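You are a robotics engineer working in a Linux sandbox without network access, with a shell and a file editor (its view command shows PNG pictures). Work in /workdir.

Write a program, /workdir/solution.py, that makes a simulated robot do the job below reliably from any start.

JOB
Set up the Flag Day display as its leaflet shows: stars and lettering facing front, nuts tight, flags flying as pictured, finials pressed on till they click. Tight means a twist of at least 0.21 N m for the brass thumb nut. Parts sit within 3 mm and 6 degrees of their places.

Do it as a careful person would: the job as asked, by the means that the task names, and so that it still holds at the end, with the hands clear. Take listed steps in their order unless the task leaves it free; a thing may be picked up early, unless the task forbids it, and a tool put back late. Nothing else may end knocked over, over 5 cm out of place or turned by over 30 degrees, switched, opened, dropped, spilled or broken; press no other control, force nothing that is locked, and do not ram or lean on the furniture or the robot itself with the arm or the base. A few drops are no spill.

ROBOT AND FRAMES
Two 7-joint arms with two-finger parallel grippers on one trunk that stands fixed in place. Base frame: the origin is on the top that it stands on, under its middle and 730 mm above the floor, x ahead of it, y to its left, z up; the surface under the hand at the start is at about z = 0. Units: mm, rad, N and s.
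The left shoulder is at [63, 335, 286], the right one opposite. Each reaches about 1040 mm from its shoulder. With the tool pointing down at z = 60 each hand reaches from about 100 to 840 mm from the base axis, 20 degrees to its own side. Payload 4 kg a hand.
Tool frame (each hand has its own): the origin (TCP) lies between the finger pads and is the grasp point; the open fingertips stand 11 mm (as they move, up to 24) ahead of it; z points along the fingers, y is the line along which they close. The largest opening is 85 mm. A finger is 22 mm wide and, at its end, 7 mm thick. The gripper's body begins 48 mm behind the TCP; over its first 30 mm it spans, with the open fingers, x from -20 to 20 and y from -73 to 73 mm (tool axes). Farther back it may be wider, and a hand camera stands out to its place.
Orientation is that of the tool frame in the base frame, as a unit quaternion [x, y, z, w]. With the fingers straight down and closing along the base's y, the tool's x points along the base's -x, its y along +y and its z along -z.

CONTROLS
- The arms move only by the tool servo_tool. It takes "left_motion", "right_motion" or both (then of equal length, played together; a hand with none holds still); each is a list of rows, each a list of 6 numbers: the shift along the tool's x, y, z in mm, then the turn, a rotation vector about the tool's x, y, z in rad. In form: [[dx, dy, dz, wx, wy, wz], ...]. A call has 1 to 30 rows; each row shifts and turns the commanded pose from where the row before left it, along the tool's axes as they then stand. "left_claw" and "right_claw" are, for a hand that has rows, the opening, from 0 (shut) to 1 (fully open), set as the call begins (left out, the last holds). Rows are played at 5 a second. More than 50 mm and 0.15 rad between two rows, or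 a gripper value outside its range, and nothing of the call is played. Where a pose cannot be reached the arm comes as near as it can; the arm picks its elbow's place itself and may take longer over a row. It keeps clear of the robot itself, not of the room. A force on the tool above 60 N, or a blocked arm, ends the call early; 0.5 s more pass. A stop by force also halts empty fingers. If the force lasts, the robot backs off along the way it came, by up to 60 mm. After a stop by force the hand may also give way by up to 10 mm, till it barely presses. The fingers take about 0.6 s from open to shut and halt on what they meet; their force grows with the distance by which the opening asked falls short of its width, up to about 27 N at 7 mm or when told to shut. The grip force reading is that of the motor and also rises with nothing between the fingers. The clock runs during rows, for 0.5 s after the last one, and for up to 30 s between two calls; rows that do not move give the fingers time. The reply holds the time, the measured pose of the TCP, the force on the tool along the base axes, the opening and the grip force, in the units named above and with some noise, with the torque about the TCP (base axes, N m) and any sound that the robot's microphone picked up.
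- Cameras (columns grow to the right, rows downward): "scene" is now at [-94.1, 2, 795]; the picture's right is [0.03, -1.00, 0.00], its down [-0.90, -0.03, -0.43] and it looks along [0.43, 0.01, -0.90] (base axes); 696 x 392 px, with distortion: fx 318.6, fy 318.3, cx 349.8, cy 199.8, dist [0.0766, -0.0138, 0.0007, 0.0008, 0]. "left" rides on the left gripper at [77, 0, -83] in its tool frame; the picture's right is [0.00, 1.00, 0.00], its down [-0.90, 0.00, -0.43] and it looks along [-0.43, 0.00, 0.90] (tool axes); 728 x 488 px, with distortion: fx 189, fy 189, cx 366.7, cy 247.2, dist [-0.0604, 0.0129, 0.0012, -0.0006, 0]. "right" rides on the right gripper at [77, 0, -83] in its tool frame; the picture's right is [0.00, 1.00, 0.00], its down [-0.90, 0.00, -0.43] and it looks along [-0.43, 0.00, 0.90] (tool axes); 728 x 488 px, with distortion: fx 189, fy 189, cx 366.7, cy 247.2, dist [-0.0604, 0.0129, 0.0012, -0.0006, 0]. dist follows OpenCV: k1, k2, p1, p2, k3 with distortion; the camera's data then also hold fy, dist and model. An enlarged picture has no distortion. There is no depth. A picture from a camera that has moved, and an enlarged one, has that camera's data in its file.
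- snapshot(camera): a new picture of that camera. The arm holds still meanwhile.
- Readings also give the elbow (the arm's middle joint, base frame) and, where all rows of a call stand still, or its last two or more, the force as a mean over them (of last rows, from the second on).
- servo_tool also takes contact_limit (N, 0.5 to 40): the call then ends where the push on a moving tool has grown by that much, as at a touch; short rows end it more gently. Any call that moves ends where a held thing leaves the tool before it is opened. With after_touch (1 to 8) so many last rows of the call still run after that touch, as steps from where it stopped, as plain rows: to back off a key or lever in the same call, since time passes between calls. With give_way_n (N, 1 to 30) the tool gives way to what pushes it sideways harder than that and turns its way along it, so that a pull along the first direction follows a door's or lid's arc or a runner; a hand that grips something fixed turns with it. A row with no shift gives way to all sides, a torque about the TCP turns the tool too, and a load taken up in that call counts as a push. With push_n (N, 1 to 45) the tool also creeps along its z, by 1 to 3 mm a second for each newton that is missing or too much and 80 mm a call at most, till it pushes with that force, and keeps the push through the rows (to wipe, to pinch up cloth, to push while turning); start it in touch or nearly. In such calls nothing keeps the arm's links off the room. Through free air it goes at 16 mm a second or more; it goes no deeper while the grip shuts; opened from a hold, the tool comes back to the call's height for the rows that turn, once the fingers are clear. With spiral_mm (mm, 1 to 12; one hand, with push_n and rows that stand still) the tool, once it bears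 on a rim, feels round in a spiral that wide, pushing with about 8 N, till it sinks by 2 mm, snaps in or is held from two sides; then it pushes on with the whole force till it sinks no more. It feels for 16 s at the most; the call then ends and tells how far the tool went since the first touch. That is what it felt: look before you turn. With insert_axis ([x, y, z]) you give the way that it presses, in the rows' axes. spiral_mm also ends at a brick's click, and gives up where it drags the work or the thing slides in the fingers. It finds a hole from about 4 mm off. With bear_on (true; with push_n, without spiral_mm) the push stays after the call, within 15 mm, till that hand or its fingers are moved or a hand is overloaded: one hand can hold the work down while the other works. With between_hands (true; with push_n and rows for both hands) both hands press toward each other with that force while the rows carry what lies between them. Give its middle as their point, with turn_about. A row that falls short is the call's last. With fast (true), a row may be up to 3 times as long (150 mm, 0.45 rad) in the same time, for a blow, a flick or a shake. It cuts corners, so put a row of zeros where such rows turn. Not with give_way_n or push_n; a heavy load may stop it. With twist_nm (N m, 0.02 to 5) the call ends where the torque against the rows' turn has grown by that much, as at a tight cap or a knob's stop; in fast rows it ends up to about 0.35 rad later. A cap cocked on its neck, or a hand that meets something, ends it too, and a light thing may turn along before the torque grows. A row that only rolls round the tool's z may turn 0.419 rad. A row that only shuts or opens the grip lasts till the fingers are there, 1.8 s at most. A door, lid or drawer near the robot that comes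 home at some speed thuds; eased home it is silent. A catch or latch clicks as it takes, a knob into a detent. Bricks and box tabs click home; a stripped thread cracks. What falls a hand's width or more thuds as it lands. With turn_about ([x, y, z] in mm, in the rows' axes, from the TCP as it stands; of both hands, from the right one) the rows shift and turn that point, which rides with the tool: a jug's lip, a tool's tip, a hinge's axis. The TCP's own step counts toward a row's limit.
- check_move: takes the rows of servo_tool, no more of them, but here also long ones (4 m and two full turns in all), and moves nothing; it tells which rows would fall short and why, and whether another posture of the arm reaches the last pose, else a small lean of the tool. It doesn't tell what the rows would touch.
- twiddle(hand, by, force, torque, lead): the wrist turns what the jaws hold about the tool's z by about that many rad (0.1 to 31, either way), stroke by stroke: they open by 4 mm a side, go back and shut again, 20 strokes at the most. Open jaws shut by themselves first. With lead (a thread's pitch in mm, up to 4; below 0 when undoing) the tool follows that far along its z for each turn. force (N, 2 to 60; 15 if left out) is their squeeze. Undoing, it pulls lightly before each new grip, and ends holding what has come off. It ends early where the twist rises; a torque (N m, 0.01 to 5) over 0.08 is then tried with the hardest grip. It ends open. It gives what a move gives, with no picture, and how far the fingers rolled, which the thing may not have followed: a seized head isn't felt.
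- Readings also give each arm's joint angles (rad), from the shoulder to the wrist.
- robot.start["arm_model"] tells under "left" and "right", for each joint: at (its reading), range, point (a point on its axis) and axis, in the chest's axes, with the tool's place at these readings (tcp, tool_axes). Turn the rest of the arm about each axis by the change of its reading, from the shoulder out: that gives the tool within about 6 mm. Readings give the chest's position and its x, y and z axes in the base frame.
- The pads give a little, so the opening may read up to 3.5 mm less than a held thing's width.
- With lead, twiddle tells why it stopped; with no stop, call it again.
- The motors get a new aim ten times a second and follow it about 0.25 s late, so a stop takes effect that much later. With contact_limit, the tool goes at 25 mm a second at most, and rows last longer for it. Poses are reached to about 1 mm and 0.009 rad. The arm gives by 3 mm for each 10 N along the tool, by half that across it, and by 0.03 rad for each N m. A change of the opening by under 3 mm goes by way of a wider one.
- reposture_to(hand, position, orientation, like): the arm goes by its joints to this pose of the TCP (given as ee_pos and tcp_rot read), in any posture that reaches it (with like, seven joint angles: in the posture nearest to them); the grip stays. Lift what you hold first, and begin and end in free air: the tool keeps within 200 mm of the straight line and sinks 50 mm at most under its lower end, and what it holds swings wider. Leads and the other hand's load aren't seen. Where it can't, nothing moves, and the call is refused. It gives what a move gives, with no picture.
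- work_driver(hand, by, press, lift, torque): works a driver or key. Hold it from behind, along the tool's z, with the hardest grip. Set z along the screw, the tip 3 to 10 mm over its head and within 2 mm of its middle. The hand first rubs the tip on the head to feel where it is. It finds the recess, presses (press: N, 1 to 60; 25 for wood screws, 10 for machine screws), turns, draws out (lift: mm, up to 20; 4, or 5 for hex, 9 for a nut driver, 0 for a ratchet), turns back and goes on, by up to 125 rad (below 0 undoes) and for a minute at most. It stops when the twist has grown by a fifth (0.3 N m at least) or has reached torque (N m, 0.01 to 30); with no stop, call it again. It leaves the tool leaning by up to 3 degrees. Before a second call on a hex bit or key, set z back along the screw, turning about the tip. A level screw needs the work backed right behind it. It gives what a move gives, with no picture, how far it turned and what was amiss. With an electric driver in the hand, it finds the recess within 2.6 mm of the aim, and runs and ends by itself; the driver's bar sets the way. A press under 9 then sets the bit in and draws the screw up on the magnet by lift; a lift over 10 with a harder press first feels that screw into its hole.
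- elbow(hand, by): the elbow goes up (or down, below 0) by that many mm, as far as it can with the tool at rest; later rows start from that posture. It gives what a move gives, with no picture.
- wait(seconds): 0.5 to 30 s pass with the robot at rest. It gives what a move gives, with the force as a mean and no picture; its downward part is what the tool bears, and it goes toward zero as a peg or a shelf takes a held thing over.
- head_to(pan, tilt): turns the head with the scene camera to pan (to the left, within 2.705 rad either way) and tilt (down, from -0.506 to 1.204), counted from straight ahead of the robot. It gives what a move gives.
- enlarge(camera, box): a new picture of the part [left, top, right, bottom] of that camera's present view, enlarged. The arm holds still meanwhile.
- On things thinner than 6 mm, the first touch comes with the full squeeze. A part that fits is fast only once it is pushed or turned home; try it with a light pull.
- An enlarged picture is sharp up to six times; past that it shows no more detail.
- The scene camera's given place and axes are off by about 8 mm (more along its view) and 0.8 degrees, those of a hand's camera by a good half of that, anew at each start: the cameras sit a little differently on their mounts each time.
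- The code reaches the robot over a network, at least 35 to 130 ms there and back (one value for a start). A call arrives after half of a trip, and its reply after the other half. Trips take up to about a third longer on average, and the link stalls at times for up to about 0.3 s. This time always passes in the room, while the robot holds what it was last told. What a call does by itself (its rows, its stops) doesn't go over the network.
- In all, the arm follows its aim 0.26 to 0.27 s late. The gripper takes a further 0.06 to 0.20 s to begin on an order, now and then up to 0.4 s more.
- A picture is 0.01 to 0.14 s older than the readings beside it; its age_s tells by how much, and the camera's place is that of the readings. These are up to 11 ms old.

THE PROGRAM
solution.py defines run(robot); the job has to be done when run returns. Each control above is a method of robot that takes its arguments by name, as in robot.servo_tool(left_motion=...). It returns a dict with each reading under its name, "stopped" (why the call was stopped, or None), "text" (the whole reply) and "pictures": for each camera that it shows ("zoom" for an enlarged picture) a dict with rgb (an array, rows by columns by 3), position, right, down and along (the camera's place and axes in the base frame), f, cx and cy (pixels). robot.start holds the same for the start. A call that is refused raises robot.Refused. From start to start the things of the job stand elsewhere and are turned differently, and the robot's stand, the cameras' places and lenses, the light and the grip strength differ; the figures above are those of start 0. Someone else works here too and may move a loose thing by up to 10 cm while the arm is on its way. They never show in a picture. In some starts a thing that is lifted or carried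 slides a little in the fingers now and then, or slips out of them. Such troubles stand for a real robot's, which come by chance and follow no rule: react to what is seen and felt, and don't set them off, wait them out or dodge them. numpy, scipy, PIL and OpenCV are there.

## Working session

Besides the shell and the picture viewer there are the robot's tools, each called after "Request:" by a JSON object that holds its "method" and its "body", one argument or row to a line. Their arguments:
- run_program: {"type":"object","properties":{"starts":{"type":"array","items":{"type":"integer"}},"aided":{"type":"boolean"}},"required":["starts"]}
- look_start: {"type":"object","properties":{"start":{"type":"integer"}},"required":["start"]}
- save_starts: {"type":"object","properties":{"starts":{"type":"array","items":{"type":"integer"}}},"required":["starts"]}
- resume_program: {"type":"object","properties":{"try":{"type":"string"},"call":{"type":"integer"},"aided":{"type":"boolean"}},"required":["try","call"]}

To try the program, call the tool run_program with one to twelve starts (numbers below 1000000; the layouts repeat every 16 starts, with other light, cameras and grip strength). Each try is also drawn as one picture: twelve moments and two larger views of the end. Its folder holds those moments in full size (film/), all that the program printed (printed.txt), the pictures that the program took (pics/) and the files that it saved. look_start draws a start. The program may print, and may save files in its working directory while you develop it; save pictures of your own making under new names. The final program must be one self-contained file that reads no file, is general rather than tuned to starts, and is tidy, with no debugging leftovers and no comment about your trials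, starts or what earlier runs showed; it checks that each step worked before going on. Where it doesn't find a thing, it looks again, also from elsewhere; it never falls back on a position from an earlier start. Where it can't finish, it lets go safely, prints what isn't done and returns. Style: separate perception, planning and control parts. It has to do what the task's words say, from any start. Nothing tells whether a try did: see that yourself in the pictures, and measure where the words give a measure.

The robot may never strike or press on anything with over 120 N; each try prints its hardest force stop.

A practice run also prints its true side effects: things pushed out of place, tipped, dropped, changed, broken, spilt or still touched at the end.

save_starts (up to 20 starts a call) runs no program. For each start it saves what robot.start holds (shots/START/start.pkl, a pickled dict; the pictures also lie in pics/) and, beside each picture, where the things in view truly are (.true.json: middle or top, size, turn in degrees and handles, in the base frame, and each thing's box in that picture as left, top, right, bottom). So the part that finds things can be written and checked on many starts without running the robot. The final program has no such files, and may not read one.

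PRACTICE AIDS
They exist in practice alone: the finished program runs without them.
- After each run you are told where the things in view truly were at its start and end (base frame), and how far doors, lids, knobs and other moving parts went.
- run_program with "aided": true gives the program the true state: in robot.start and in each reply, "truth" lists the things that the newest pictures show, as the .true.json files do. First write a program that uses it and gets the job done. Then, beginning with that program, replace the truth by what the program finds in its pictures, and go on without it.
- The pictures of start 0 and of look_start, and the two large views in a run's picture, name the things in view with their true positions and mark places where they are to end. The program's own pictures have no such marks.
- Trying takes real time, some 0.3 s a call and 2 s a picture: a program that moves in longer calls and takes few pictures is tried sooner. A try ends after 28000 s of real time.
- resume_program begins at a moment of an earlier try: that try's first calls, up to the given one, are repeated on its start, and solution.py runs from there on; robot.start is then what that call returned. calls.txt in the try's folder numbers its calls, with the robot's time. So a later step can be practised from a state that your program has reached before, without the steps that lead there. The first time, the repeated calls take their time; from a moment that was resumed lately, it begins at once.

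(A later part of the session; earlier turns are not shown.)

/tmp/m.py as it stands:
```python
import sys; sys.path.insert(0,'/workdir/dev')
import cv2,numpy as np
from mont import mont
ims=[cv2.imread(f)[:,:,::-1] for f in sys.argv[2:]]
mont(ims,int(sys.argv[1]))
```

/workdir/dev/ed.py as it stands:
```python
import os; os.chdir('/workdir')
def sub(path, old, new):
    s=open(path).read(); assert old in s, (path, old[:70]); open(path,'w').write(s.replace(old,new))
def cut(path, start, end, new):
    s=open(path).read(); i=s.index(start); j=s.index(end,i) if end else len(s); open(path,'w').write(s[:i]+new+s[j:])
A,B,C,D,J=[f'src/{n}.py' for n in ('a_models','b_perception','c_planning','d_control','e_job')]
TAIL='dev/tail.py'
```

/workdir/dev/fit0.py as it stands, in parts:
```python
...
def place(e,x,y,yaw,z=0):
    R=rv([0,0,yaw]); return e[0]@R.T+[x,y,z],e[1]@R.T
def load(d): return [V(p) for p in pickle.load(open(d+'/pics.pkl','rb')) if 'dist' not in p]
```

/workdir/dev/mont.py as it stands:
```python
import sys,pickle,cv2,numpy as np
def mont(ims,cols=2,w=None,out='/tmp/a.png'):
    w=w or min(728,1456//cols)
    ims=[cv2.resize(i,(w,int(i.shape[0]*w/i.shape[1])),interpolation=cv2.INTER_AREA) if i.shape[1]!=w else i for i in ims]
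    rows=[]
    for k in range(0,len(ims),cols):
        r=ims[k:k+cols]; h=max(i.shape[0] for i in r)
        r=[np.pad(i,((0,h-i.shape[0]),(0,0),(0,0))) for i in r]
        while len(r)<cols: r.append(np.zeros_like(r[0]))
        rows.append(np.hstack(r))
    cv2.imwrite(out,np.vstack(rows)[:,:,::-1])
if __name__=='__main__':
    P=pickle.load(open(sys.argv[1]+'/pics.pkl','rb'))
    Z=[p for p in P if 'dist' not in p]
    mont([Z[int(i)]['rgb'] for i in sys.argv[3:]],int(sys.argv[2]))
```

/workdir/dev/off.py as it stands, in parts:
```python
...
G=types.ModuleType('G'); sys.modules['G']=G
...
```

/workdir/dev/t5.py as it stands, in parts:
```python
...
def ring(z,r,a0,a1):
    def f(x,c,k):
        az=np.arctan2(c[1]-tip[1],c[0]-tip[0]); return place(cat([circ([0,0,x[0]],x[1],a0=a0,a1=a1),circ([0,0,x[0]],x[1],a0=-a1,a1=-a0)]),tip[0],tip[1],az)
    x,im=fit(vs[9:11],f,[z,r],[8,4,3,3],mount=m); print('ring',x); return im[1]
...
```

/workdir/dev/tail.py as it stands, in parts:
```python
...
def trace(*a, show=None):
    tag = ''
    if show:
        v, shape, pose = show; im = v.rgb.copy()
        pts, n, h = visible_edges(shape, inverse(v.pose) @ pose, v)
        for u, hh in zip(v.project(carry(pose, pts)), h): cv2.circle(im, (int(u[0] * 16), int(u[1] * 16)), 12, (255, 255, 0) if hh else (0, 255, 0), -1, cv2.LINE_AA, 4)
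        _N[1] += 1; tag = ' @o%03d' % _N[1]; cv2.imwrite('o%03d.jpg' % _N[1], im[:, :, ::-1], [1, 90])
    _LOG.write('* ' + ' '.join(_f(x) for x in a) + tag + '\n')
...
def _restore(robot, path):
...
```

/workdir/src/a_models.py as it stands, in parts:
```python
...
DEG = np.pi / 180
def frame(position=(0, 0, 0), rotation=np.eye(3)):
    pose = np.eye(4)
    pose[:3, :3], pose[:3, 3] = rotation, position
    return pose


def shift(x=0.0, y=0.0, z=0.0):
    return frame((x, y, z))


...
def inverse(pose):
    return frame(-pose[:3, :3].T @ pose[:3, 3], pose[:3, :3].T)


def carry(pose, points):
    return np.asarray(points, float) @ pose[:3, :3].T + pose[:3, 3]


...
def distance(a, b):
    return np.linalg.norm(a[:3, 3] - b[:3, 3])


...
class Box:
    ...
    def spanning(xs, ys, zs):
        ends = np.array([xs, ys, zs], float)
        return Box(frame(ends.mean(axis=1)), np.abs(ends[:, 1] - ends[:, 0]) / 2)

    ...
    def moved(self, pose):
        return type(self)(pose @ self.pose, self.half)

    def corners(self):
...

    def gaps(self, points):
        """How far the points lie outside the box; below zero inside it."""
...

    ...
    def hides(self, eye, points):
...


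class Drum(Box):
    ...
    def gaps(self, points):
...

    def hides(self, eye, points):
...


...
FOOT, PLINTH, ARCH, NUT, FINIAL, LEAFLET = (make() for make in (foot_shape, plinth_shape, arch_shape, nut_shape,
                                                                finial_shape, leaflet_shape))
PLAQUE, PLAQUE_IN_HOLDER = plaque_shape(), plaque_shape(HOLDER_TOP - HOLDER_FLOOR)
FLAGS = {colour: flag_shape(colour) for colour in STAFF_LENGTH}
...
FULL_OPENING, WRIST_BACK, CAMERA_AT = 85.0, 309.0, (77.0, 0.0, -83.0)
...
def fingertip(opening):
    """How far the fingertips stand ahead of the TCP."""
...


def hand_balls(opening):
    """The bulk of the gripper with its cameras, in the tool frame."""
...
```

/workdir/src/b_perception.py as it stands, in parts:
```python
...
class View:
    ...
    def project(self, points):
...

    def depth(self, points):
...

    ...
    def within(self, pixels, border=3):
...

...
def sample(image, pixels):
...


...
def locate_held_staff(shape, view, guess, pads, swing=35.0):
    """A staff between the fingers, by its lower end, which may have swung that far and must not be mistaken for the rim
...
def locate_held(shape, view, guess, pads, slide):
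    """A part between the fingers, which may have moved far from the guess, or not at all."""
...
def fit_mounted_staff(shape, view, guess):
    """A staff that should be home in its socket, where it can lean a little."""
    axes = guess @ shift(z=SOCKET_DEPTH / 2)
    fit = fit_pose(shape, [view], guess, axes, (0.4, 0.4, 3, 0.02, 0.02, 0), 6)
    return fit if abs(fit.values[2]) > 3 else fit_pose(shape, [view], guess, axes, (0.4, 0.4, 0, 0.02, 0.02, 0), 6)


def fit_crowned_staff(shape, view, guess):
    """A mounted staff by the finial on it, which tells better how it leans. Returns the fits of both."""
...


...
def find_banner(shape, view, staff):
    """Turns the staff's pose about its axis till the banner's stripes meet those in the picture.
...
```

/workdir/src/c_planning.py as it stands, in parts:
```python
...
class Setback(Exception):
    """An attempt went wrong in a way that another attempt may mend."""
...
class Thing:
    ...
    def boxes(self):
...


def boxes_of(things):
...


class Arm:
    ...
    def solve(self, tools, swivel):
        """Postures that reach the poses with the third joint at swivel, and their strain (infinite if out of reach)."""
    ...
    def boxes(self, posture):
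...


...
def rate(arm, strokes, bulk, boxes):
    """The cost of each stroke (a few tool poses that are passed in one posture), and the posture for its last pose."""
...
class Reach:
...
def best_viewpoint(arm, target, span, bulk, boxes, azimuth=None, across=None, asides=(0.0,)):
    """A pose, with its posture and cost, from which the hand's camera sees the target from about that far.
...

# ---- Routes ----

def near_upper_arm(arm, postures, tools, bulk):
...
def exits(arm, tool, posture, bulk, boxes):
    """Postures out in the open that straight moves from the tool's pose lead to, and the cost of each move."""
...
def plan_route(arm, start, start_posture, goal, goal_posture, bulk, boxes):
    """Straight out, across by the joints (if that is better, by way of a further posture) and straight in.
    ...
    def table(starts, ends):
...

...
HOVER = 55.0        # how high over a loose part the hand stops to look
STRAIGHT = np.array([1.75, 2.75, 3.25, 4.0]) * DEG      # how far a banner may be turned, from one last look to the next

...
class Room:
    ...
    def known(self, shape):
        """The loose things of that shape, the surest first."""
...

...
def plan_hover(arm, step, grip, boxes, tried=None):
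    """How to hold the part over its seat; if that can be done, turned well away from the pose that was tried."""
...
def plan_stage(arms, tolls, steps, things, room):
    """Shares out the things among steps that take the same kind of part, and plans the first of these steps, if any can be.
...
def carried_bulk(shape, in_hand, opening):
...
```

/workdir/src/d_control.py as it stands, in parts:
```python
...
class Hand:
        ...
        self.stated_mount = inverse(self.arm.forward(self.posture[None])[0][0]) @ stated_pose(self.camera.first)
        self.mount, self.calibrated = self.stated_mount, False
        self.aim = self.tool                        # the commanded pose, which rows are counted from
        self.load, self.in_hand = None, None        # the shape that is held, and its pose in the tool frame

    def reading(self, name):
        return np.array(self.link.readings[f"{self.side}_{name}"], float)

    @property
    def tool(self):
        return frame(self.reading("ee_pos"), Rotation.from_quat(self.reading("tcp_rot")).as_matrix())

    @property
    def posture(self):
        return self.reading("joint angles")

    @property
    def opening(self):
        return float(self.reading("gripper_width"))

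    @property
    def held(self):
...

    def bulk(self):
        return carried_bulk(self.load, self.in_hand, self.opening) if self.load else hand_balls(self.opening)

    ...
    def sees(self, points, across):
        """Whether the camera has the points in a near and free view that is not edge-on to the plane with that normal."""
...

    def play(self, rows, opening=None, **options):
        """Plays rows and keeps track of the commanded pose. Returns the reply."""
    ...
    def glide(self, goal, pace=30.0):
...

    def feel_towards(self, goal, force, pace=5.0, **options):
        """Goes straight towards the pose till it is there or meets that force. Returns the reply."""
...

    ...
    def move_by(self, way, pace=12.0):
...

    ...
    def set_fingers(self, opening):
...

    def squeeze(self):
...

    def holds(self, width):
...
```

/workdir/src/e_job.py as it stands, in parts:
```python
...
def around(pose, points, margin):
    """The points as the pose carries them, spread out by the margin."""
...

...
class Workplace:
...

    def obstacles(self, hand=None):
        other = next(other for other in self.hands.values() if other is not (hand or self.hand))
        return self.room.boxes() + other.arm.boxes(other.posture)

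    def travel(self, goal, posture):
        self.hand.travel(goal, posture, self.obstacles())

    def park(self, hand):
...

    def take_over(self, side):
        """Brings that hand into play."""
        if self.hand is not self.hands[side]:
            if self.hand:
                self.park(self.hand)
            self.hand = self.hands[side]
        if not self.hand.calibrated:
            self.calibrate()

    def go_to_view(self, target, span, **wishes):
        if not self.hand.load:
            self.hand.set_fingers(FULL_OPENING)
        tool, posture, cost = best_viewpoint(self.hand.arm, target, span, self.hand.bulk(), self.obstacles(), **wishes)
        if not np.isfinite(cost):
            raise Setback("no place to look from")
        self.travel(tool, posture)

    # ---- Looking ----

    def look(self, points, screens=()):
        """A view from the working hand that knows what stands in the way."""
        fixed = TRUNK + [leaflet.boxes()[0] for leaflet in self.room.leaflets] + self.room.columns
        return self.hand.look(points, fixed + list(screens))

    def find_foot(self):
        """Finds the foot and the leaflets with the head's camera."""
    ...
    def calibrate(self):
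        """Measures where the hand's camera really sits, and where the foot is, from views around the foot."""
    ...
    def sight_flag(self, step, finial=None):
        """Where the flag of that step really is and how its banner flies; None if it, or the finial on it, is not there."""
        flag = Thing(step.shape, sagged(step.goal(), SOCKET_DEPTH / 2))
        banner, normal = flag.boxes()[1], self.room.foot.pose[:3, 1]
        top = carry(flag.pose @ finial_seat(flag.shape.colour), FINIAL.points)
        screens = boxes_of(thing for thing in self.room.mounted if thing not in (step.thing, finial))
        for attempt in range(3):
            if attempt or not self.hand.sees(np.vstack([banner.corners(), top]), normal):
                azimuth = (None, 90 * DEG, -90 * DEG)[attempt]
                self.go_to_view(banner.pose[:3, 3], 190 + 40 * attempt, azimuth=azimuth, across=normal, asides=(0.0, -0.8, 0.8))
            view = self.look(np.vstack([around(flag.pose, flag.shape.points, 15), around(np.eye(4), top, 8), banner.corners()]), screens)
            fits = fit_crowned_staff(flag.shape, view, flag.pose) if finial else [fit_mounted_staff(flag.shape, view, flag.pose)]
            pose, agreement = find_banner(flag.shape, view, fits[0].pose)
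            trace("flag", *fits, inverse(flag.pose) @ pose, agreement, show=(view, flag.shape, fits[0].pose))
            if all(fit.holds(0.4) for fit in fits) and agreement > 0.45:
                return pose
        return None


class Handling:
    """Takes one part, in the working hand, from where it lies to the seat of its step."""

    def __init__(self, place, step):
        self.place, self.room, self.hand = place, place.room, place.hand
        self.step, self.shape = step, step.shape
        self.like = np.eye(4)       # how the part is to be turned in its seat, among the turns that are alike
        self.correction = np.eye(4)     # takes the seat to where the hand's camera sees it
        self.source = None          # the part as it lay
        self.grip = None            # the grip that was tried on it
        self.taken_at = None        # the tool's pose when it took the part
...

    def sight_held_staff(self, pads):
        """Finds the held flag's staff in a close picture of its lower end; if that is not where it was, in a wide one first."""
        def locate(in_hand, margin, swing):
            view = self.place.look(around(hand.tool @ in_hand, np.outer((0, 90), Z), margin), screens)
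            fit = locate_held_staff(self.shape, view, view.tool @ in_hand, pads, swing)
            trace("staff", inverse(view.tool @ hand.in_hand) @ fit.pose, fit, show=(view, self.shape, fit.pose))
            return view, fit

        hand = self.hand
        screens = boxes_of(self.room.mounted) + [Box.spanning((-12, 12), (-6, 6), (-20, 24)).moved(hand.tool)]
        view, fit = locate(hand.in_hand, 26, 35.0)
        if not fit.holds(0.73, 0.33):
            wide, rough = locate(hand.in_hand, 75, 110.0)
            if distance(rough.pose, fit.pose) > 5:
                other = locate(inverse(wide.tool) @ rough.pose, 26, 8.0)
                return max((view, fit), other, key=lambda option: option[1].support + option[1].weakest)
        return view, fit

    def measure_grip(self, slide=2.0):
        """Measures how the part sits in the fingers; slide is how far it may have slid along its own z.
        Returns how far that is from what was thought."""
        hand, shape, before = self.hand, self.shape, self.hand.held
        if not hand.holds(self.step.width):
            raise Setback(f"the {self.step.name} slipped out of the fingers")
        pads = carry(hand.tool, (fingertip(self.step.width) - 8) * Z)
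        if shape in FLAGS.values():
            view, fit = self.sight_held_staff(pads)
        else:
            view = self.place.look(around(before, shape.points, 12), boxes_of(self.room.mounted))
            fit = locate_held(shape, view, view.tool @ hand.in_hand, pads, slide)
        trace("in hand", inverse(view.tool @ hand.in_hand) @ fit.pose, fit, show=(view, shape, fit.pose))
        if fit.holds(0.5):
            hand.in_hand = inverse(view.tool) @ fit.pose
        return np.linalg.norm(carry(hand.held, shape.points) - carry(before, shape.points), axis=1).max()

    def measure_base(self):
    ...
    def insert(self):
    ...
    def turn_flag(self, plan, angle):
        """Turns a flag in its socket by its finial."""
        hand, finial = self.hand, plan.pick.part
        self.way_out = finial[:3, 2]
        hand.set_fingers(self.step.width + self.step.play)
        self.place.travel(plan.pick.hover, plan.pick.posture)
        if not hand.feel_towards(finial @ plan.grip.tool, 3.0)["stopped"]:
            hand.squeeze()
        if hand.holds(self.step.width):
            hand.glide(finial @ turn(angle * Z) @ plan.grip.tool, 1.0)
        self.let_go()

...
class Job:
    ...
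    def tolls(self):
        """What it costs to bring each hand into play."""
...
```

```bash
cd /workdir/runs; for s in 116 122; do L=$(grep -n "MISPLACED" 039_start$s/log.txt | head -1 | cut -d: -f1); sed -n "$((L-16)),$((L+1))p" 039_start$s/log.txt | grep -v enlar | cut -c1-200; echo; done; L=$(grep -n "no clear route" 039_start113/log.txt | head -1 | cut -d: -f1); sed -n "$((L-12)),$((L+8))p" 039_start113/log.txt | grep -v enlar | cut -c1-170; echo;  L=$(grep -n "fingers missed" 039_start121/log.txt | head -1 | cut -d: -f1); sed -n "$((L-7)),$((L+14))p" 039_start121/log.txt | grep -v "enlar\|seen [fp]" | cut -c1-170
```

```text
* staff <-0.23 -0.18 -0.02 | -0.17 -0.04 0.04> fit[sup 0.95/0.90 n 175 v [ 0.25  0.32 -0.  ] mr [-3.3  3.   0.1] sd [0.93 0.07 0.1 ]] @o039
* in hand <-0.23 -0.18 -0.02 | -0.17 -0.04 0.04> fit[sup 0.95/0.90 n 175 v [ 0.25  0.32 -0.  ] mr [-3.3  3.   0.1] sd [0.93 0.07 0.1 ]] @o040
* base [-0.39, 0.88, -0.38] fit[sup 0.98/0.95 n 257 v [-0.52  0.91  0.  ] mr [ 0.   0.  -1.5] sd [0.04 0.03 0.  ]] @o041
# checkpoint 291
292 servo {lim: 4.0} 5r[2.99 0.07 17.14] l t642 p[381.3 98.3 194.3] F[0.5 0.4 -0.2] w7.9 g40 
293 servo {lim: 3.0} 18r[2.23 -0.01 11.28] l t647 p[380.2 91.1 187.2] F[0.8 0.7 -0.5] w7.9 g39 
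* enter [0.0, 0.0] <0.21 -0.39 22.73 | -0.17 -0.01 0.20>
294 servo {lim: 6.0} 9r[3.77 -0.11 18.11] l t649 p[378.0 77.8 173.9] F[0.0 -0.1 0.1] w7.9 g40 
295 servo {lim: 4.0} 13r[1.74 -0.01 8.83] l t651 p[377.5 75.1 170.9] F[0.0 0.8 0.7] w7.9 g40  row 8 (left) TOUCH
* home <-0.25 0.00 -0.26 | -0.17 -0.01 0.20>
296 servo {claw: 0.15} 2r0 l t652 p[377.5 75.1 170.8] F[-0.9 -0.8 0.0] w12.3 g0 
297 servo  6r[-10.71 0.03 -53.95] l t654 p[382.9 112.5 210.3] F[0.1 -0.4 0.3] w12.3 g0 
* flag fit[sup 0.91/0.50 n 103 v [-0.75  0.18  3.83] mr [-12.6  -0.2   0. ] sd [0.08 0.39 1.49]] <-0.75 -0.01 3.83 | -0.72 -0.03 -1.50> 0.89 @o042
* MISPLACED <-1.14 -0.01 3.87 | -0.78 1.97 -1.50>
* SETBACK the right red flag sits askew

* in hand <-0.24 -0.65 0.04 | -0.38 0.13 -0.00> fit[sup 0.99/0.98 n 135 v [-0.31  0.08  0.  ] mr [-2.2 -1.8  0. ] sd [0.89 0.07 0.1 ]] @o040
* base [0.39, -0.92, 0.38] fit[sup 0.99/0.99 n 245 v [-0.5   0.84  0.  ] mr [ 0.   0.  -3.2] sd [0.05 0.03 0.  ]] @o041
# checkpoint 300
301 servo {lim: 4.0} 5r[-1.82 0.27 16.6] l t668 p[346.6 131.3 193.9] F[0.4 0.4 0.2] w7.8 g33 
302 servo {lim: 3.0} 17r[-0.08 -0.03 11.5] l t672 p[347.3 125.4 186.5] F[-0.6 0.3 0.9] w7.8 g32 
* enter [0.0, 0.0] <0.32 -0.82 22.54 | -0.24 -0.08 0.13>
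303 servo {lim: 6.0} 9r[-0.53 0.12 18.5] l t674 p[348.5 112.5 172.6] F[-0.3 -0.4 0.8] w7.8 g33 
304 servo {lim: 4.0} 13r[-0.06 -0.02 9.0] l t677 p[347.8 109.3 170.4] F[0.4 0.2 -0.3] w7.8 g33  row 9 (left) TOUCH
* home <-0.57 -0.32 -0.25 | -0.11 0.03 -0.19>
305 servo {claw: 0.15} 2r0 l t678 p[347.8 109.3 170.3] F[0.9 0.5 0.0] w12.3 g0 
306 servo  6r[0.49 0.12 -55.0] l t680 p[346.8 147.9 209.6] F[0.2 0.4 0.3] w12.3 g0 
307 servo {claw: 1.0} 2r0 l t681 p[346.8 147.8 209.5] F[0.2 -0.6 0.4] w85.0 g0 
308 repos  l t691 p[199.0 159.9 208.1] F[0.5 -0.2 0.0] w85.0 g0 dq0.04 
* flag fit[sup 0.89/0.33 n 110 v [-0.18 -0.17  3.12] mr [15.5 -4.4  0. ] sd [0.23 0.33 0.82]] <-0.11 0.06 3.12 | 0.89 -0.25 -0.00> 0.98 @o042
* MISPLACED <-0.53 0.06 3.13 | 0.89 1.75 -0.00>
* SETBACK the left red flag sits askew

129 servo  6r[0.0 0.0 -55.0] r t289 p[372.7 53.7 124.6] F[0.1 0.0 0.5] w32.8 g0 
* inspect left nut <371.02 53.98 43.80 | 0.00 0.00 -116.90> fit[sup 1.00/1.00 n 119 v [0.11 0.62 0.15] mr [  -1.2    2.3 -103.1] sd [0.21 0.07 0.4 ]] @o013
# checkpoint 130
* plan right nut right 0.11 <-0.00 0.00 26.75 | 180.00 0.00 180.00>
131 servo {claw: 0.47} 2r0 r t291 p[372.7 53.7 124.6] F[0.5 0.3 -0.3] w39.7 g0 
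132 repos  r t293 p[414.7 132.1 81.7] F[0.6 -0.1 0.7] w39.7 g0 dq0.01 
* pick right nut <414.20 132.03 -0.00 | 0.00 0.00 -119.60> fit[sup 0.97/0.91 n 116 v [-0.04 -1.13  0.  ] mr [ 0.  0. 32.] sd [0.03 0.03 0.  ]] @o014
134 servo {lim: 6.0} 13r[-1.01 0.5 55.0] r t296 p[413.8 131.3 25.9] F[0.0 -0.6 0.9] w39.7 g0 
135 servo {claw: 0.0} 3r0 r t298 p[412.8 131.5 26.0] F[0.7 1.4 0.3] w28.0 g27 
136 servo  3r[0.0 0.0 -14.0] r t299 p[413.0 130.9 40.1] F[-0.2 -0.3 -0.2] w28.0 g26 
* setback while seating: no clear route for the right arm
* setback while seating: no clear route for the right arm
* setback while seating: no clear route for the right arm
* setback while seating: no clear route for the right arm
* SETBACK the right nut cannot be seated
* not put back: no clear route for the right arm
137 servo {lim: 10.0} 10r[0.0 0.0 -45.0] r t305 p[414.1 131.6 85.1] F[0.5 -0.1 -1.1] w28.0 g26 
138 servo  2r[0.59 -0.37 -29.35] r t306 p[414.8 130.8 114.0] F[-0.6 -0.4 -0.8] w28.0 g27 
139 repos  r t308 p[199.9 149.7 56.5] F[0.7 -0.5 0.1] w28.0 g27 dq0.03 

86 servo {claw: 0.47} 2r0 r t182 p[375.4 -32.7 126.6] F[0.7 -0.1 -0.1] w40.1 g0 
87 servo  3r[-0.43 -1.74 -30.34] r t184 p[374.6 -33.1 157.4] F[0.3 0.0 0.5] w40.1 g0 
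88 repos  r t186 p[427.8 152.2 80.9] F[0.1 0.3 1.0] w40.1 g0 dq0.02 
* pick left nut <427.82 152.13 -0.00 | 0.00 0.00 -118.29> fit[sup 0.99/0.97 n 123 v [-0.49 -0.68  0.  ] mr [  0.    0.  -33.9] sd [0.03 0.03 0.  ]] @o009
90 servo {lim: 6.0} 13r[-0.84 -0.11 55.0] r t190 p[425.2 151.6 25.3] F[0.0 -0.7 -0.2] w40.1 g0 
91 servo {claw: 0.0} 3r0 r t191 p[425.3 151.6 25.3] F[-0.3 -0.1 -0.6] w0.1 g18 
* SETBACK the fingers missed the part for the left nut
92 servo {claw: 0.39} 2r0 r t193 p[425.3 151.6 25.3] F[-1.0 0.1 -0.4] w32.8 g0 
93 servo {lim: 10.0} 9r[0.0 0.0 -40.0] r t195 p[427.9 151.6 67.6] F[-0.5 -0.5 0.4] w32.8 g0 
# checkpoint 93
94 servo {claw: 1.0} 2r0 r t197 p[427.9 151.5 67.3] F[-0.1 0.6 -0.3] w85.5 g0 
95 repos  r t204 p[400.0 199.4 247.7] F[0.1 -0.1 0.5] w85.5 g0 dq0.03 
* seen nut <486.63 89.27 -0.00 | 0.00 0.00 -0.90> fit[sup 1.00/1.00 n 23 v [-0.82 -0.4   0.  ] mr [  0.    0.  -15.7] sd [0.27 0.33 0.  ]]
* plan left nut right 0.35 <-0.00 0.00 26.75 | 180.00 0.00 180.00>
97 servo {claw: 0.47} 2r0 r t207 p[399.8 199.2 247.1] F[-0.6 0.4 -0.2] w40.3 g0 
98 repos  r t214 p[361.8 -220.1 111.7] F[1.0 -0.9 0.5] w40.3 g0 dq0.03 
```

```bash
cd /workdir/dev; cat off.py | head -60; cat dry.py | head -50; cat x1.py x3.py | head -60
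```

```text
import sys,pickle,glob,time,types
G=types.ModuleType('G'); sys.modules['G']=G
exec(compile(''.join(open(f).read() for f in sorted(glob.glob('/workdir/src/[a-e]_*.py'))),'src','exec'),G.__dict__)
from G import *
from mont import mont
np.set_printoptions(precision=2,suppress=True,linewidth=200)
def overlay(v,items):
    im=v.rgb.copy()
    for shape,pose in items:
        pts,n,h=visible_edges(shape,inverse(v.pose)@pose,v)
        for u,hh in zip(v.project(carry(pose,pts)),h): cv2.circle(im,(int(u[0]*16),int(u[1]*16)),12,(255,255,0) if hh else (0,255,0),-1,cv2.LINE_AA,4)
    return im
def show(T): return '(%.2f %.2f %.2f yaw %.2f tilt %.2f)'%(*T[:3,3],heading(T)/DEG,np.arccos(min(1,abs(T[2,2])))/DEG)
G.trace=lambda *a,**k: None
G.checkpoint=G.trace
def load(run,n):
    d=pickle.load(open(f'/workdir/runs/{run}/v{n}.pkl','rb'))
    v=View(dict(rgb=cv2.imdecode(d['png'],1),f=d['f'],cx=d['centre'][0],cy=d['centre'][1]),d['pose']); v.wood,v.tool,v.opening,v.in_hand=d['wood'],d['tool'],d['opening'],d['in_hand']
    v.screens=[getattr(G,k)(p,h) for k,p,h in d['screens']]; return v
import json
def pic(path):
    d=json.load(open(path+'.json')); d['rgb']=cv2.imread(path+'.png')[:,:,::-1]; return d
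from t9 import *
import sys
class R: pass
def world(k):
    s=pickle.load(open(f'/workdir/shots/{k}/start.pkl','rb')); r=R(); r.start=s; r.Refused=Exception
    job=Job(r); P=job.place; room=P.room; th=truth(k)
    room.foot=[t for t in th if t.shape is FOOT][0]; room.loose=[t for t in th if t.shape is not FOOT]; job.foot.thing=room.foot
    v=P.head.camera.view(s['pictures']['scene'],stated_pose(s['pictures']['scene']))
    ls=find_leaflets(v); fp=room.foot.pose[:3,3]
    if not any(abs(l[1,3]-fp[1])<200 for l in ls): ls.append(on_table(fp[0]+200,fp[1]+50,-90*DEG))
    room.leaflets=[Thing(LEAFLET,l) for l in ls]
    w=room.known(FLAGS['white'])[0]; rack=w.pose@shift(z=-RACK_FLOOR); room.stands[RACK]=rack
    room.right_limit=min(room.right_limit,fp[1]-(480 if k==3 else 452))
    room.stands[HOLDER]=room.known(PLAQUE)[0].pose@shift(z=-HOLDER_FLOOR)
    return job
def dry(k):
    job=world(k); P=job.place; room=P.room; arms=[h.arm for h in P.hands.values()]; side='right'; cal={'right'}; out=[]; t0=time.time()
    for steps in job.stages:
        while todo:=[s for s in steps if s.thing is None]:
            tolls={s:0 if s==side else .25 if s in cal else .5 for s in ('left','right')}
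            plan=plan_stage(arms,tolls,todo,room.known(todo[0].shape)[:len(todo)],room)
            if plan is None: out.append('FAIL[%s %s]'%([s.name for s in todo],[t.pose[:2,3] for t in room.known(todo[0].shape)])); print(k,' '.join(out),flush=True); return job
            side=plan.arm.side; cal.add(side); room.loose.remove(plan.thing); st=plan.step
            other=[a for a in arms if a is not plan.arm][0]; boxes=room.boxes()+other.boxes(other.parked)
            reach=seat_reaches(plan.arm,st,[plan.grip.tool],boxes)[0]; start=frame(plan.thing.way_out())@plan.pick.part@plan.grip.tool
            q=plan.arm.solve(start[None],plan.pick.posture[2])[0][0]
            try: n=len(plan_route(plan.arm,start,q,reach.hover,reach.posture,carried_bulk(st.shape,inverse(plan.grip.tool),st.width),boxes))
            except Setback: n=99
            tilt=np.arccos(-plan.grip.tool[2,2])/DEG
            out.append('%s%s:%.1f%s%s'%(''.join(w[0] for w in st.name.split() if w not in('of','the')),'@L' if side=='left' else '',plan.cost,'/%d'%tilt if tilt>20 else '',{2:'',3:'v',99:'NOROUTE'}[n]))
            st.thing=Thing(st.shape,sagged(reach.part,15) if st.shape in FLAGS.values() else reach.part); room.mounted.append(st.thing)
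    print(k,' '.join(out),'%.0fs'%(time.time()-t0),flush=True)
if __name__=='__main__':
    for k in map(int,sys.argv[1:]): dry(k)
def experiment(job):
    H = job.handling; H.insert(); H.let_go(); H.inspect(); job.handling = None
    job.place.link.robot.first = dict(job.place.link.robot.first, truth=1)
    SHIFT['arch'] = (-50, 40, 0.2); SHIFT['left nut'] = (30, -60, -0.1); SHIFT['right nut'] = (40, 10, 0.1)
    for steps in job.stages[1:3]:
        while todo := [step for step in steps if step.thing is None]:
            job.persist(lambda: job.do_one_of(todo))
def experiment(job):
    H = job.handling; h = H.hand; H.hover(); true = h.in_hand
    for a in (25, -25, 15, -15, 35, -35):
        p = shift(z=16); h.in_hand = p @ turn(a * DEG * Y) @ inverse(p) @ true; trace('SWING', a)
        H.hover(); trace('RESULT', inverse(true) @ h.in_hand); h.in_hand = true
```

```bash
cd /workdir/dev; cat > ck.py <<'E'
from off import *
import os
_cwd=os.getcwd(); os.makedirs('/tmp/ck',exist_ok=True); os.chdir('/tmp/ck')
exec(compile(open('/workdir/dev/tail.py').read(),'tail','exec'),G.__dict__); os.chdir(_cwd)
G.trace=lambda *a,**k: None
G.checkpoint=G.trace
class R: start={}; Refused=Exception
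def restore(run,n): return G._restore(R(),f'/workdir/runs/{run}/state_{n}.pkl')
F=G._f
E
cat > t50.py <<'E'
from ck import *
job=restore('039_start113',130); P=job.place; room=P.room; h=P.hand; step=[s for s in job.stages[2] if s.thing is None][0]
plan=plan_stage(job.arms,job.tolls(),[step],room.known(NUT),room); room.loose.remove(plan.thing)
start=shift(z=14)@plan.pick.part@plan.grip.tool; q=h.arm.solve(start[None],plan.pick.posture[2])[0][0]; print(F(start),q)
bulk=carried_bulk(NUT,inverse(plan.grip.tool),28); boxes=P.obstacles()
for b in boxes:
    g=b.gaps(carry(start,bulk[:,:3]))-bulk[:,3]
    if g.min()<15: print(F(b.pose),b.half,g.min(),bulk[g.argmin()])
print(exits(h.arm,start,q,bulk,boxes)[1])
reach=plan_hover(h.arm,step,plan.grip.tool,boxes); print(F(reach.hover),reach.posture,reach.cost); print(exits(h.arm,reach.hover,reach.posture,bulk,boxes)[1])
try: print(plan_route(h.arm,start,q,reach.hover,reach.posture,bulk,boxes))
except Setback as e: print(e)
E
python3 t50.py; sed -n "/^139 /,/^160 /p" ../runs/039_start113/log.txt | grep -v "enlar\|seen" | cut -c1-150
```

```text
<414.20 132.03 40.75 | 180.00 0.00 60.40> [ 0.91  0.92  0.    1.31 -0.    0.91  0.14]
<409.37 128.07 17.00 | 0.00 0.00 0.00> [ 7.  7. 17.] -10.644339050832684 [-6.   -6.   19.75  7.  ]
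[0.]
<381.64 -141.74 100.75 | 180.00 0.00 33.10> [0.53 0.46 0.   2.05 0.   0.64 0.05] 0.001574900852296984
[0.   0.03 0.06 0.1  0.14 0.19 0.24 0.3  0.18 0.18 0.18]
no clear route for the right arm
139 repos  r t308 p[199.9 149.7 56.5] F[0.7 -0.5 0.1] w28.0 g27 dq0.03 
140 servo {lim: 3.0} 24r[0.02 -0.2 45.0] r t312 p[200.6 150.6 25.6] F[-0.3 -0.4 0.8] w28.0 g27  row 17 (right) TOUCH
141 servo {claw: 0.39} 2r0 r t313 p[199.4 150.4 25.8] F[-1.0 0.3 0.0] w33.2 g0 
142 servo  6r[-0.02 0.25 -55.0] r t315 p[199.2 150.3 80.3] F[-0.3 -0.4 -0.7] w33.2 g0 
# checkpoint 142
143 servo {claw: 1.0} 2r0 r t316 p[199.2 150.3 80.1] F[0.0 -0.7 -0.1] w85.3 g0 
144 repos  r t324 p[171.4 198.4 277.0] F[0.3 0.0 1.0] w85.3 g0 dq0.02 
145 servo  2r[0.02 0.03 30.0] r t325 p[171.1 197.8 246.6] F[0.3 -0.9 0.4] w85.3 g0 
* plan right nut right 0.22 <-0.00 0.00 26.75 | 180.00 0.00 180.00>
147 servo {claw: 0.47} 2r0 r t327 p[170.9 198.0 246.9] F[-1.1 0.9 0.4] w40.3 g0 
148 servo  2r[-0.47 0.62 -29.9] r t328 p[170.8 196.5 277.7] F[0.4 -0.2 0.1] w40.3 g0 
149 repos  r t336 p[201.0 150.5 81.7] F[0.4 0.3 -0.5] w40.3 g0 dq0.01 
* pick right nut <201.14 150.72 -0.00 | 0.00 0.00 -108.83> fit[sup 0.99/0.97 n 119 v [-0.7  -0.48  0.  ] mr [   0.     0.  -146.8] sd [0.03 0.03 0.  ]
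151 servo {lim: 6.0} 13r[-0.71 -0.46 55.0] r t339 p[201.0 149.6 26.6] F[-0.6 0.4 0.1] w40.3 g0 
152 servo {claw: 0.0} 3r0 r t340 p[201.0 149.6 26.5] F[0.2 0.2 -0.8] w28.1 g27 
153 servo  3r[0.0 0.0 -14.0] r t342 p[200.7 149.3 41.0] F[-0.8 -0.5 -0.8] w28.1 g27 
154 servo  3r[-0.68 0.63 -30.25] r t343 p[200.5 148.8 70.6] F[-0.1 0.4 -1.1] w28.1 g27 
155 repos  r t346 p[381.6 -142.3 200.7] F[0.3 0.4 0.1] w28.1 g27 dq0.01 
156 servo  5r[0.0 -0.0 100.0] r t347 p[381.2 -141.4 100.9] F[-0.4 -0.3 -0.6] w28.1 g27 
* in hand <0.22 0.46 0.02 | 0.65 0.73 0.16> fit[sup 0.96/0.87 n 164 v [0.36 0.34 0.01] mr [11.3 12.7  2.6] sd [0.09 0.03 0.1 ]] @o016
* base [0.23, -0.07, 0.0] fit[sup 1.00/1.00 n 172 v [ 0.23 -0.08  0.  ] mr [0. 0. 0.] sd [0.08 0.04 0.  ]] @o017
# checkpoint 158
159 servo {lim: 3.0} 5r[0.47 4.07 16.0] r t349 p[384.4 -145.3 85.2] F[0.2 -0.2 -0.8] w28.1 g26 
160 servo {lim: 2.5} 14r[0.13 0.11 10.0] r t351 p[384.2 -144.9 80.2] F[-0.6 0.0 0.1] w28.1 g27  row 7 (right) TOUCH
```

```bash
cd /workdir/runs; python3 - <<'E'
import re,glob
import numpy as np
for kind in ('flag',):
    vals=[]
    for f in sorted(glob.glob('03[5-9]_start*/log.txt')):
        cur=None
        for l in open(f):
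            if l.startswith('* plan'): cur=l
            if l.startswith('* home') and cur and 'flag' in cur and 'finial' not in cur: vals.append(float(l.split()[4]))
    print(len(vals),np.sort(vals).round(1)[:12],np.sort(vals).round(1)[-12:])
E
python3 /tmp/m.py 3 039_start124/o014.jpg 039_start121/o009.jpg 039_start113/o014.jpg; ls /workdir/dev | tr '\n' ' '; grep -n "pick plaque" 039_start11[3-6]/log.txt | cut -c1-200
```

```text
107 [-12.6 -11.8 -11.2 -10.1  -6.4  -6.   -5.5  -5.3  -3.9  -3.8  -0.8  -0.7] [ 0.4  0.4  0.4  0.4  0.5  0.6  0.7  0.7  4.3  4.3  4.4 11.8]
__pycache__ build.sh cal0.npy cal8.npy cal8b.npy cases.py ck.py dry.py e1.py ed.py fit0.py kin0.py lib0.py log.sh m8.pkl mont.py off.py shapefit.py sum.sh t0.py t1.py t10.py t11.py t12.py t13.py t14.py t15.py t16.py t17.py t18.py t19.py t2.py t20.py t21.py t22.py t23.py t24.py t25.py t26.py t27.py t28.py t29.py t3.py t30.py t31.py t32.py t33.py t34.py t35.py t36.py t37.py t38.py t39.py t4.py t40.py t41.py t42.py t43.py t44.py t45.py t46.py t47.py t48.py t49.py t5.py t50.py t6.py t7.py t8.py t9.py tail.py x1.py x2.py x3.py 039_start113/log.txt:325:* pick plaque <515.42 -45.01 5.00 | 0.00 0.00 -94.20> fit[sup 0.92/0.80 n 83 v [0.14 0.04 0.  ] mr [ 0.   0.  -9.4] sd [0.04 0.11 0.  ]] @o020
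039_start114/log.txt:295:* pick plaque <468.98 -26.70 5.00 | 0.00 0.00 -97.84> fit[sup 0.92/0.00 n 132 v [1.9  0.32 0.  ] mr [ 0.   0.  -6.3] sd [0.03 0.1  0.  ]] @o019
039_start115/log.txt:294:* pick plaque <329.87 81.54 5.00 | 0.00 0.00 -89.34> fit[sup 0.92/0.00 n 133 v [0.26 0.78 0.  ] mr [ 0.   0.  -7.1] sd [0.02 0.11 0.  ]] @o019
039_start116/log.txt:305:* pick plaque <475.96 -23.79 5.00 | 0.00 0.00 -95.02> fit[sup 0.88/0.00 n 126 v [ 0.19 -1.    0.  ] mr [  0.    0.  -10.2] sd [0.03 0.12 0.  ]] @o019
```

View /tmp/a.png

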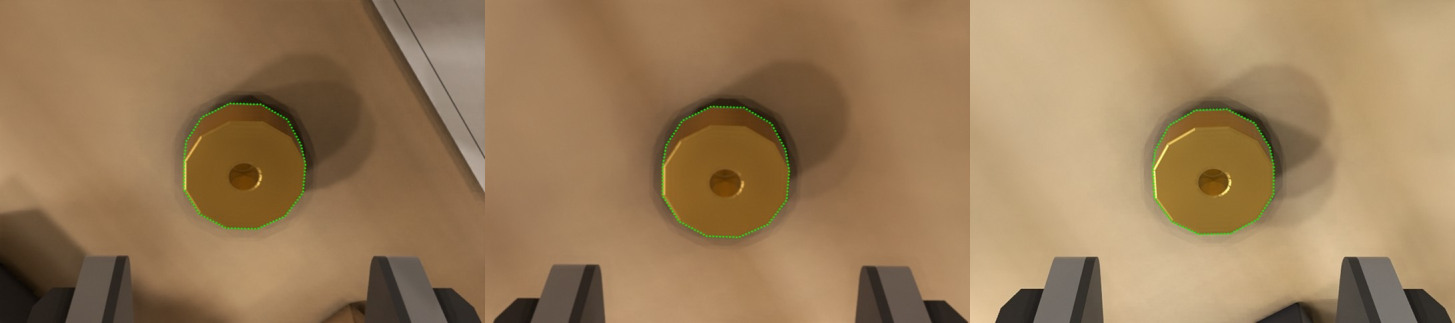

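```bash
cd /workdir/dev; cp -r ../src ../src_039; cat > /tmp/e1.py <<'E'
import sys; sys.path.insert(0,'/workdir/dev')
from ed import *
# 1 blue staff against the table
sub(C,'''# ---- Routes ----
''','''def sidestep(arm, tool, point, across, bulk, boxes, screens):
    """A shift of the tool along across, after which its camera sees that point, which rides along, against the bare table."""
    eye = carry(tool, CAMERA_AT)
    backdrop = eye + (point - eye) * eye[2] / (eye[2] - point[2]) + ring(22, count=8)
    ways = np.outer(np.arange(-140, 141, 10), across)
    cost = rate(arm, np.array([[frame(share * way) @ tool for share in np.linspace(0.1, 1, 10)] for way in ways]), bulk, boxes)[0]
    cost += [np.linalg.norm(way) / 300 + 2 * any(box.hides(eye + way, backdrop + way).any() for box in screens) for way in ways]
    return ways[cost.argmin()] * np.isfinite(cost.min())


# ---- Routes ----
''')
sub(J,'''        hand, shape, before = self.hand, self.shape, self.hand.held
        if not hand.holds(self.step.width):
            raise Setback(f"the {self.step.name} slipped out of the fingers")
        pads = carry(hand.tool, (fingertip(self.step.width) - 8) * Z)
        if shape in FLAGS.values():
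            view, fit = self.sight_held_staff(pads)
        else:
            view = self.place.look(around(before, shape.points, 12), boxes_of(self.room.mounted))
            fit = locate_held(shape, view, view.tool @ hand.in_hand, pads, slide)
        trace("in hand", inverse(view.tool @ hand.in_hand) @ fit.pose, fit, show=(view, shape, fit.pose))
        if fit.holds(0.5):
            hand.in_hand = inverse(view.tool) @ fit.pose
        return np.linalg.norm(carry(hand.held, shape.points) - carry(before, shape.points), axis=1).max()
''','''        hand, shape, before = self.hand, self.shape, self.hand.in_hand
        if not hand.holds(self.step.width):
            raise Setback(f"the {self.step.name} slipped out of the fingers")
        if shape in FLAGS.values():
            view, fit = self.sight_held_staff()
        else:
            view = self.place.look(around(hand.held, shape.points, 12), boxes_of(self.room.mounted))
            fit = locate_held(shape, view, view.tool @ hand.in_hand, hand.pads, slide)
        trace("in hand", inverse(view.tool @ hand.in_hand) @ fit.pose, fit, show=(view, shape, fit.pose))
        if fit.holds(0.5):
            hand.in_hand = inverse(view.tool) @ fit.pose
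        return np.linalg.norm(carry(hand.in_hand, shape.points) - carry(before, shape.points), axis=1).max()
''')
cut(J,'    def sight_held_staff(self, pads):','    def measure_grip(','''    def sight_held_staff(self):
        """Finds the held flag's staff in a close picture of its lower end; if that is not where it was, in a wide one first.
        A staff of the arch's colour is held over the table for that."""
        def locate(in_hand, margin, swing):
            screens = boxes_of(self.room.mounted) + [Box.spanning((-12, 12), (-6, 6), (-20, 24)).moved(hand.tool)]
            view = self.place.look(around(hand.tool @ in_hand, np.outer((0, 90), Z), margin), screens)
            fit = locate_held_staff(self.shape, view, view.tool @ in_hand, hand.pads, swing)
            trace("staff", inverse(view.tool @ hand.in_hand) @ fit.pose, fit, show=(view, self.shape, fit.pose))
            return view, fit

        hand, station = self.hand, self.hand.aim
        if self.step.base and self.shape.colour == ARCH.colour:
            display = boxes_of([self.room.foot] + self.room.mounted)
            hand.move_by(sidestep(hand.arm, station, hand.held[:3, 3], self.room.foot.pose[:3, 1], hand.bulk(), self.place.obstacles(), display))
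        sights = [locate(hand.in_hand, 26, 35.0)]
        if not sights[0][1].holds(0.73, 0.33):
            wide, rough = locate(hand.in_hand, 75, 110.0)
            if distance(rough.pose, sights[0][1].pose) > 5:
                sights.append(locate(inverse(wide.tool) @ rough.pose, 26, 8.0))
        if distance(hand.aim, station) > 1:
            hand.glide(station, 12.0)
        return max(sights, key=lambda sight: sight[1].support + sight[1].weakest)

''')
sub(D,'''    def bulk(self):
''','''    @property
    def pads(self):
        return carry(self.tool, (fingertip(self.opening) - 8) * Z)

    def bulk(self):
''')
# 3
sub(B,'return fit if abs(fit.values[2]) > 3 else','return fit if abs(fit.values[2]) > 2 + 2.5 * fit.spread[2] else')
# 4
sub(J,'''        if not hand.feel_towards(finial @ plan.grip.tool, 3.0)["stopped"]:
            hand.squeeze()
''','''        hand.feel_towards(finial @ plan.grip.tool, 3.0)
        if distance(hand.tool, finial @ plan.grip.tool) < 5:
            hand.squeeze()
''')
sub(C,'STRAIGHT = np.array([1.75, 2.75, 3.25, 4.0]) * DEG ','STRAIGHT = np.array([1.75, 2.75, 3.25, 4.0, 5.0]) * DEG ')
# 5
cut(J,'        for attempt in range(3):\n            if attempt or not self.hand.sees','\n\nclass Handling','''        best, needed = None, 0.45
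        for attempt in range(3):
            if attempt or not self.hand.sees(np.vstack([banner.corners(), top]), normal):
                azimuth = (None, 90 * DEG, -90 * DEG)[attempt]
                self.go_to_view(banner.pose[:3, 3], 190 + 40 * attempt, azimuth=azimuth, across=normal, asides=(0.0, -0.8, 0.8))
            view = self.look(np.vstack([around(flag.pose, flag.shape.points, 15), around(np.eye(4), top, 8), banner.corners()]), screens)
            fits = fit_crowned_staff(flag.shape, view, flag.pose) if finial else [fit_mounted_staff(flag.shape, view, flag.pose)]
            pose, agreement = find_banner(flag.shape, view, fits[0].pose)
            trace("flag", *fits, inverse(flag.pose) @ pose, agreement, show=(view, flag.shape, fits[0].pose))
            if all(fit.holds(0.4) for fit in fits) and agreement > needed:
                best, needed = pose, agreement
            if needed > (0.85 if finial else 0.45):
                break
        return best
''')
cut(J,'    def go_to_view(self, target, span, **wishes):','    # ---- Looking ----','''    def go_to_view(self, target, span, **wishes):
        """Brings a camera to where it sees the target: the working hand's or, if that cannot and is free, the other's."""
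        first, second = self.hand, self.other(self.hand)
        for hand in [first, second] if first.calibrated and second.calibrated and not first.load else [first]:
            bulk, other = hand.bulk() if hand.load else hand_balls(FULL_OPENING), self.other(hand).arm
            tool, posture, cost = best_viewpoint(hand.arm, target, span, bulk, self.room.boxes() + other.boxes(other.parked), **wishes)
            if np.isfinite(cost):
                self.take_over(hand)
                if not hand.load:
                    hand.set_fingers(FULL_OPENING)
                return self.travel(tool, posture)
        raise Setback("no place to look from")

''')
cut(J,'    def obstacles(self, hand=None):','    def travel(','''    def other(self, hand):
        return self.hands["left" if hand.side == "right" else "right"]

    def obstacles(self, hand=None):
        other = self.other(hand or self.hand)
        return self.room.boxes() + other.arm.boxes(other.posture)

''')
cut(J,'    def take_over(self, side):','    def go_to_view(','''    def take_over(self, hand):
        """Brings that hand into play."""
        if self.hand is not hand:
            if self.hand:
                self.park(self.hand)
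            self.hand = hand
            if not hand.calibrated:
                self.calibrate()

''')
E
python3 /tmp/e1.py; grep -n "take_over" ../src/e_job.py
```

```text
43:    def take_over(self, hand):
59:                self.take_over(hand)
192:            self.take_over("left")
193:        self.take_over("right")
668:        place.take_over(plan.arm.side)
684:        place.take_over(plan.arm.side)
718:        place.take_over(plan.arm.side)
```

```bash
cd /workdir/dev; cat > /tmp/e2.py <<'E'
import sys; sys.path.insert(0,'/workdir/dev')
from ed import *
sub(J,'''            self.hand = hand
            if not hand.calibrated:
                self.calibrate()
''','''            self.hand = hand
        if not hand.calibrated:
            self.calibrate()
''')
sub(J,'''                self.take_over(hand)
                if not hand.load:''','''                if hand is second:
                    self.take_over(hand)
                if not hand.load:''')
s=open(J).read().replace('take_over("left")','take_over(self.hands["left"])').replace('take_over("right")','take_over(self.hands["right"])').replace('place.take_over(plan.arm.side)','place.take_over(place.hands[plan.arm.side])'); open(J,'w').write(s)
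E
python3 /tmp/e2.py; cat > t51.py <<'E'
from ck import *
import glob,re
ims=[]
for run in ('039_start113','039_start114','039_start118','039_start120'):
    ns=sorted(int(f.split('_')[-1][:-4]) for f in glob.glob(f'/workdir/runs/{run}/state_*.pkl'))
    job=restore(run,ns[-1]); p=[t for t in job.place.room.mounted if t.shape is PLAQUE][0].pose
    best=[]
    for f in glob.glob(f'/workdir/runs/{run}/v*.pkl'):
        n=int(f.split('/v')[-1][:-4])
        if n<260: continue
        v=load(run,n); c=carry(p,[(x,-3,z) for x in(-50,50) for z in (12,42)])
        if v.within(v.project(c)).all() and v.depth(c).min()>20:
            u=v.project(c); a=cv2.contourArea(u[[0,1,3,2]].astype(np.float32))
            if (v.eye-p[:3,3])@p[:3,1]<0: best.append((a,n,v))
    a,n,v=max(best,key=lambda b:b[0]); xs,zs=np.meshgrid(np.arange(-54,54,.25),np.arange(46,-2,-.25))
    ims.append(sample(v.rgb,v.project(carry(p,np.stack([xs,0*xs-3,zs],-1))))); print(run,n,a)
cv2.imwrite('/tmp/a.png',np.vstack([np.hstack(ims[:2]),np.hstack(ims[2:])])[:,:,::-1])
E
python3 t51.py; ls /workdir/start0/pics /workdir/shots/0/pics
```

```text
039_start113 278 7867.422938578631
039_start114 305 4838.398750183362
039_start118 265 5010.432342351109
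039_start120 341 5300.026038446114
/workdir/shots/0/pics:
000_left.json
000_left.png
000_left.true.json
000_right.json
000_right.png
000_right.true.json
000_scene.json
000_scene.png
000_scene.true.json

/workdir/start0/pics:
000_left.json
000_left.png
000_right.json
000_right.png
000_scene.json
000_scene.png
```

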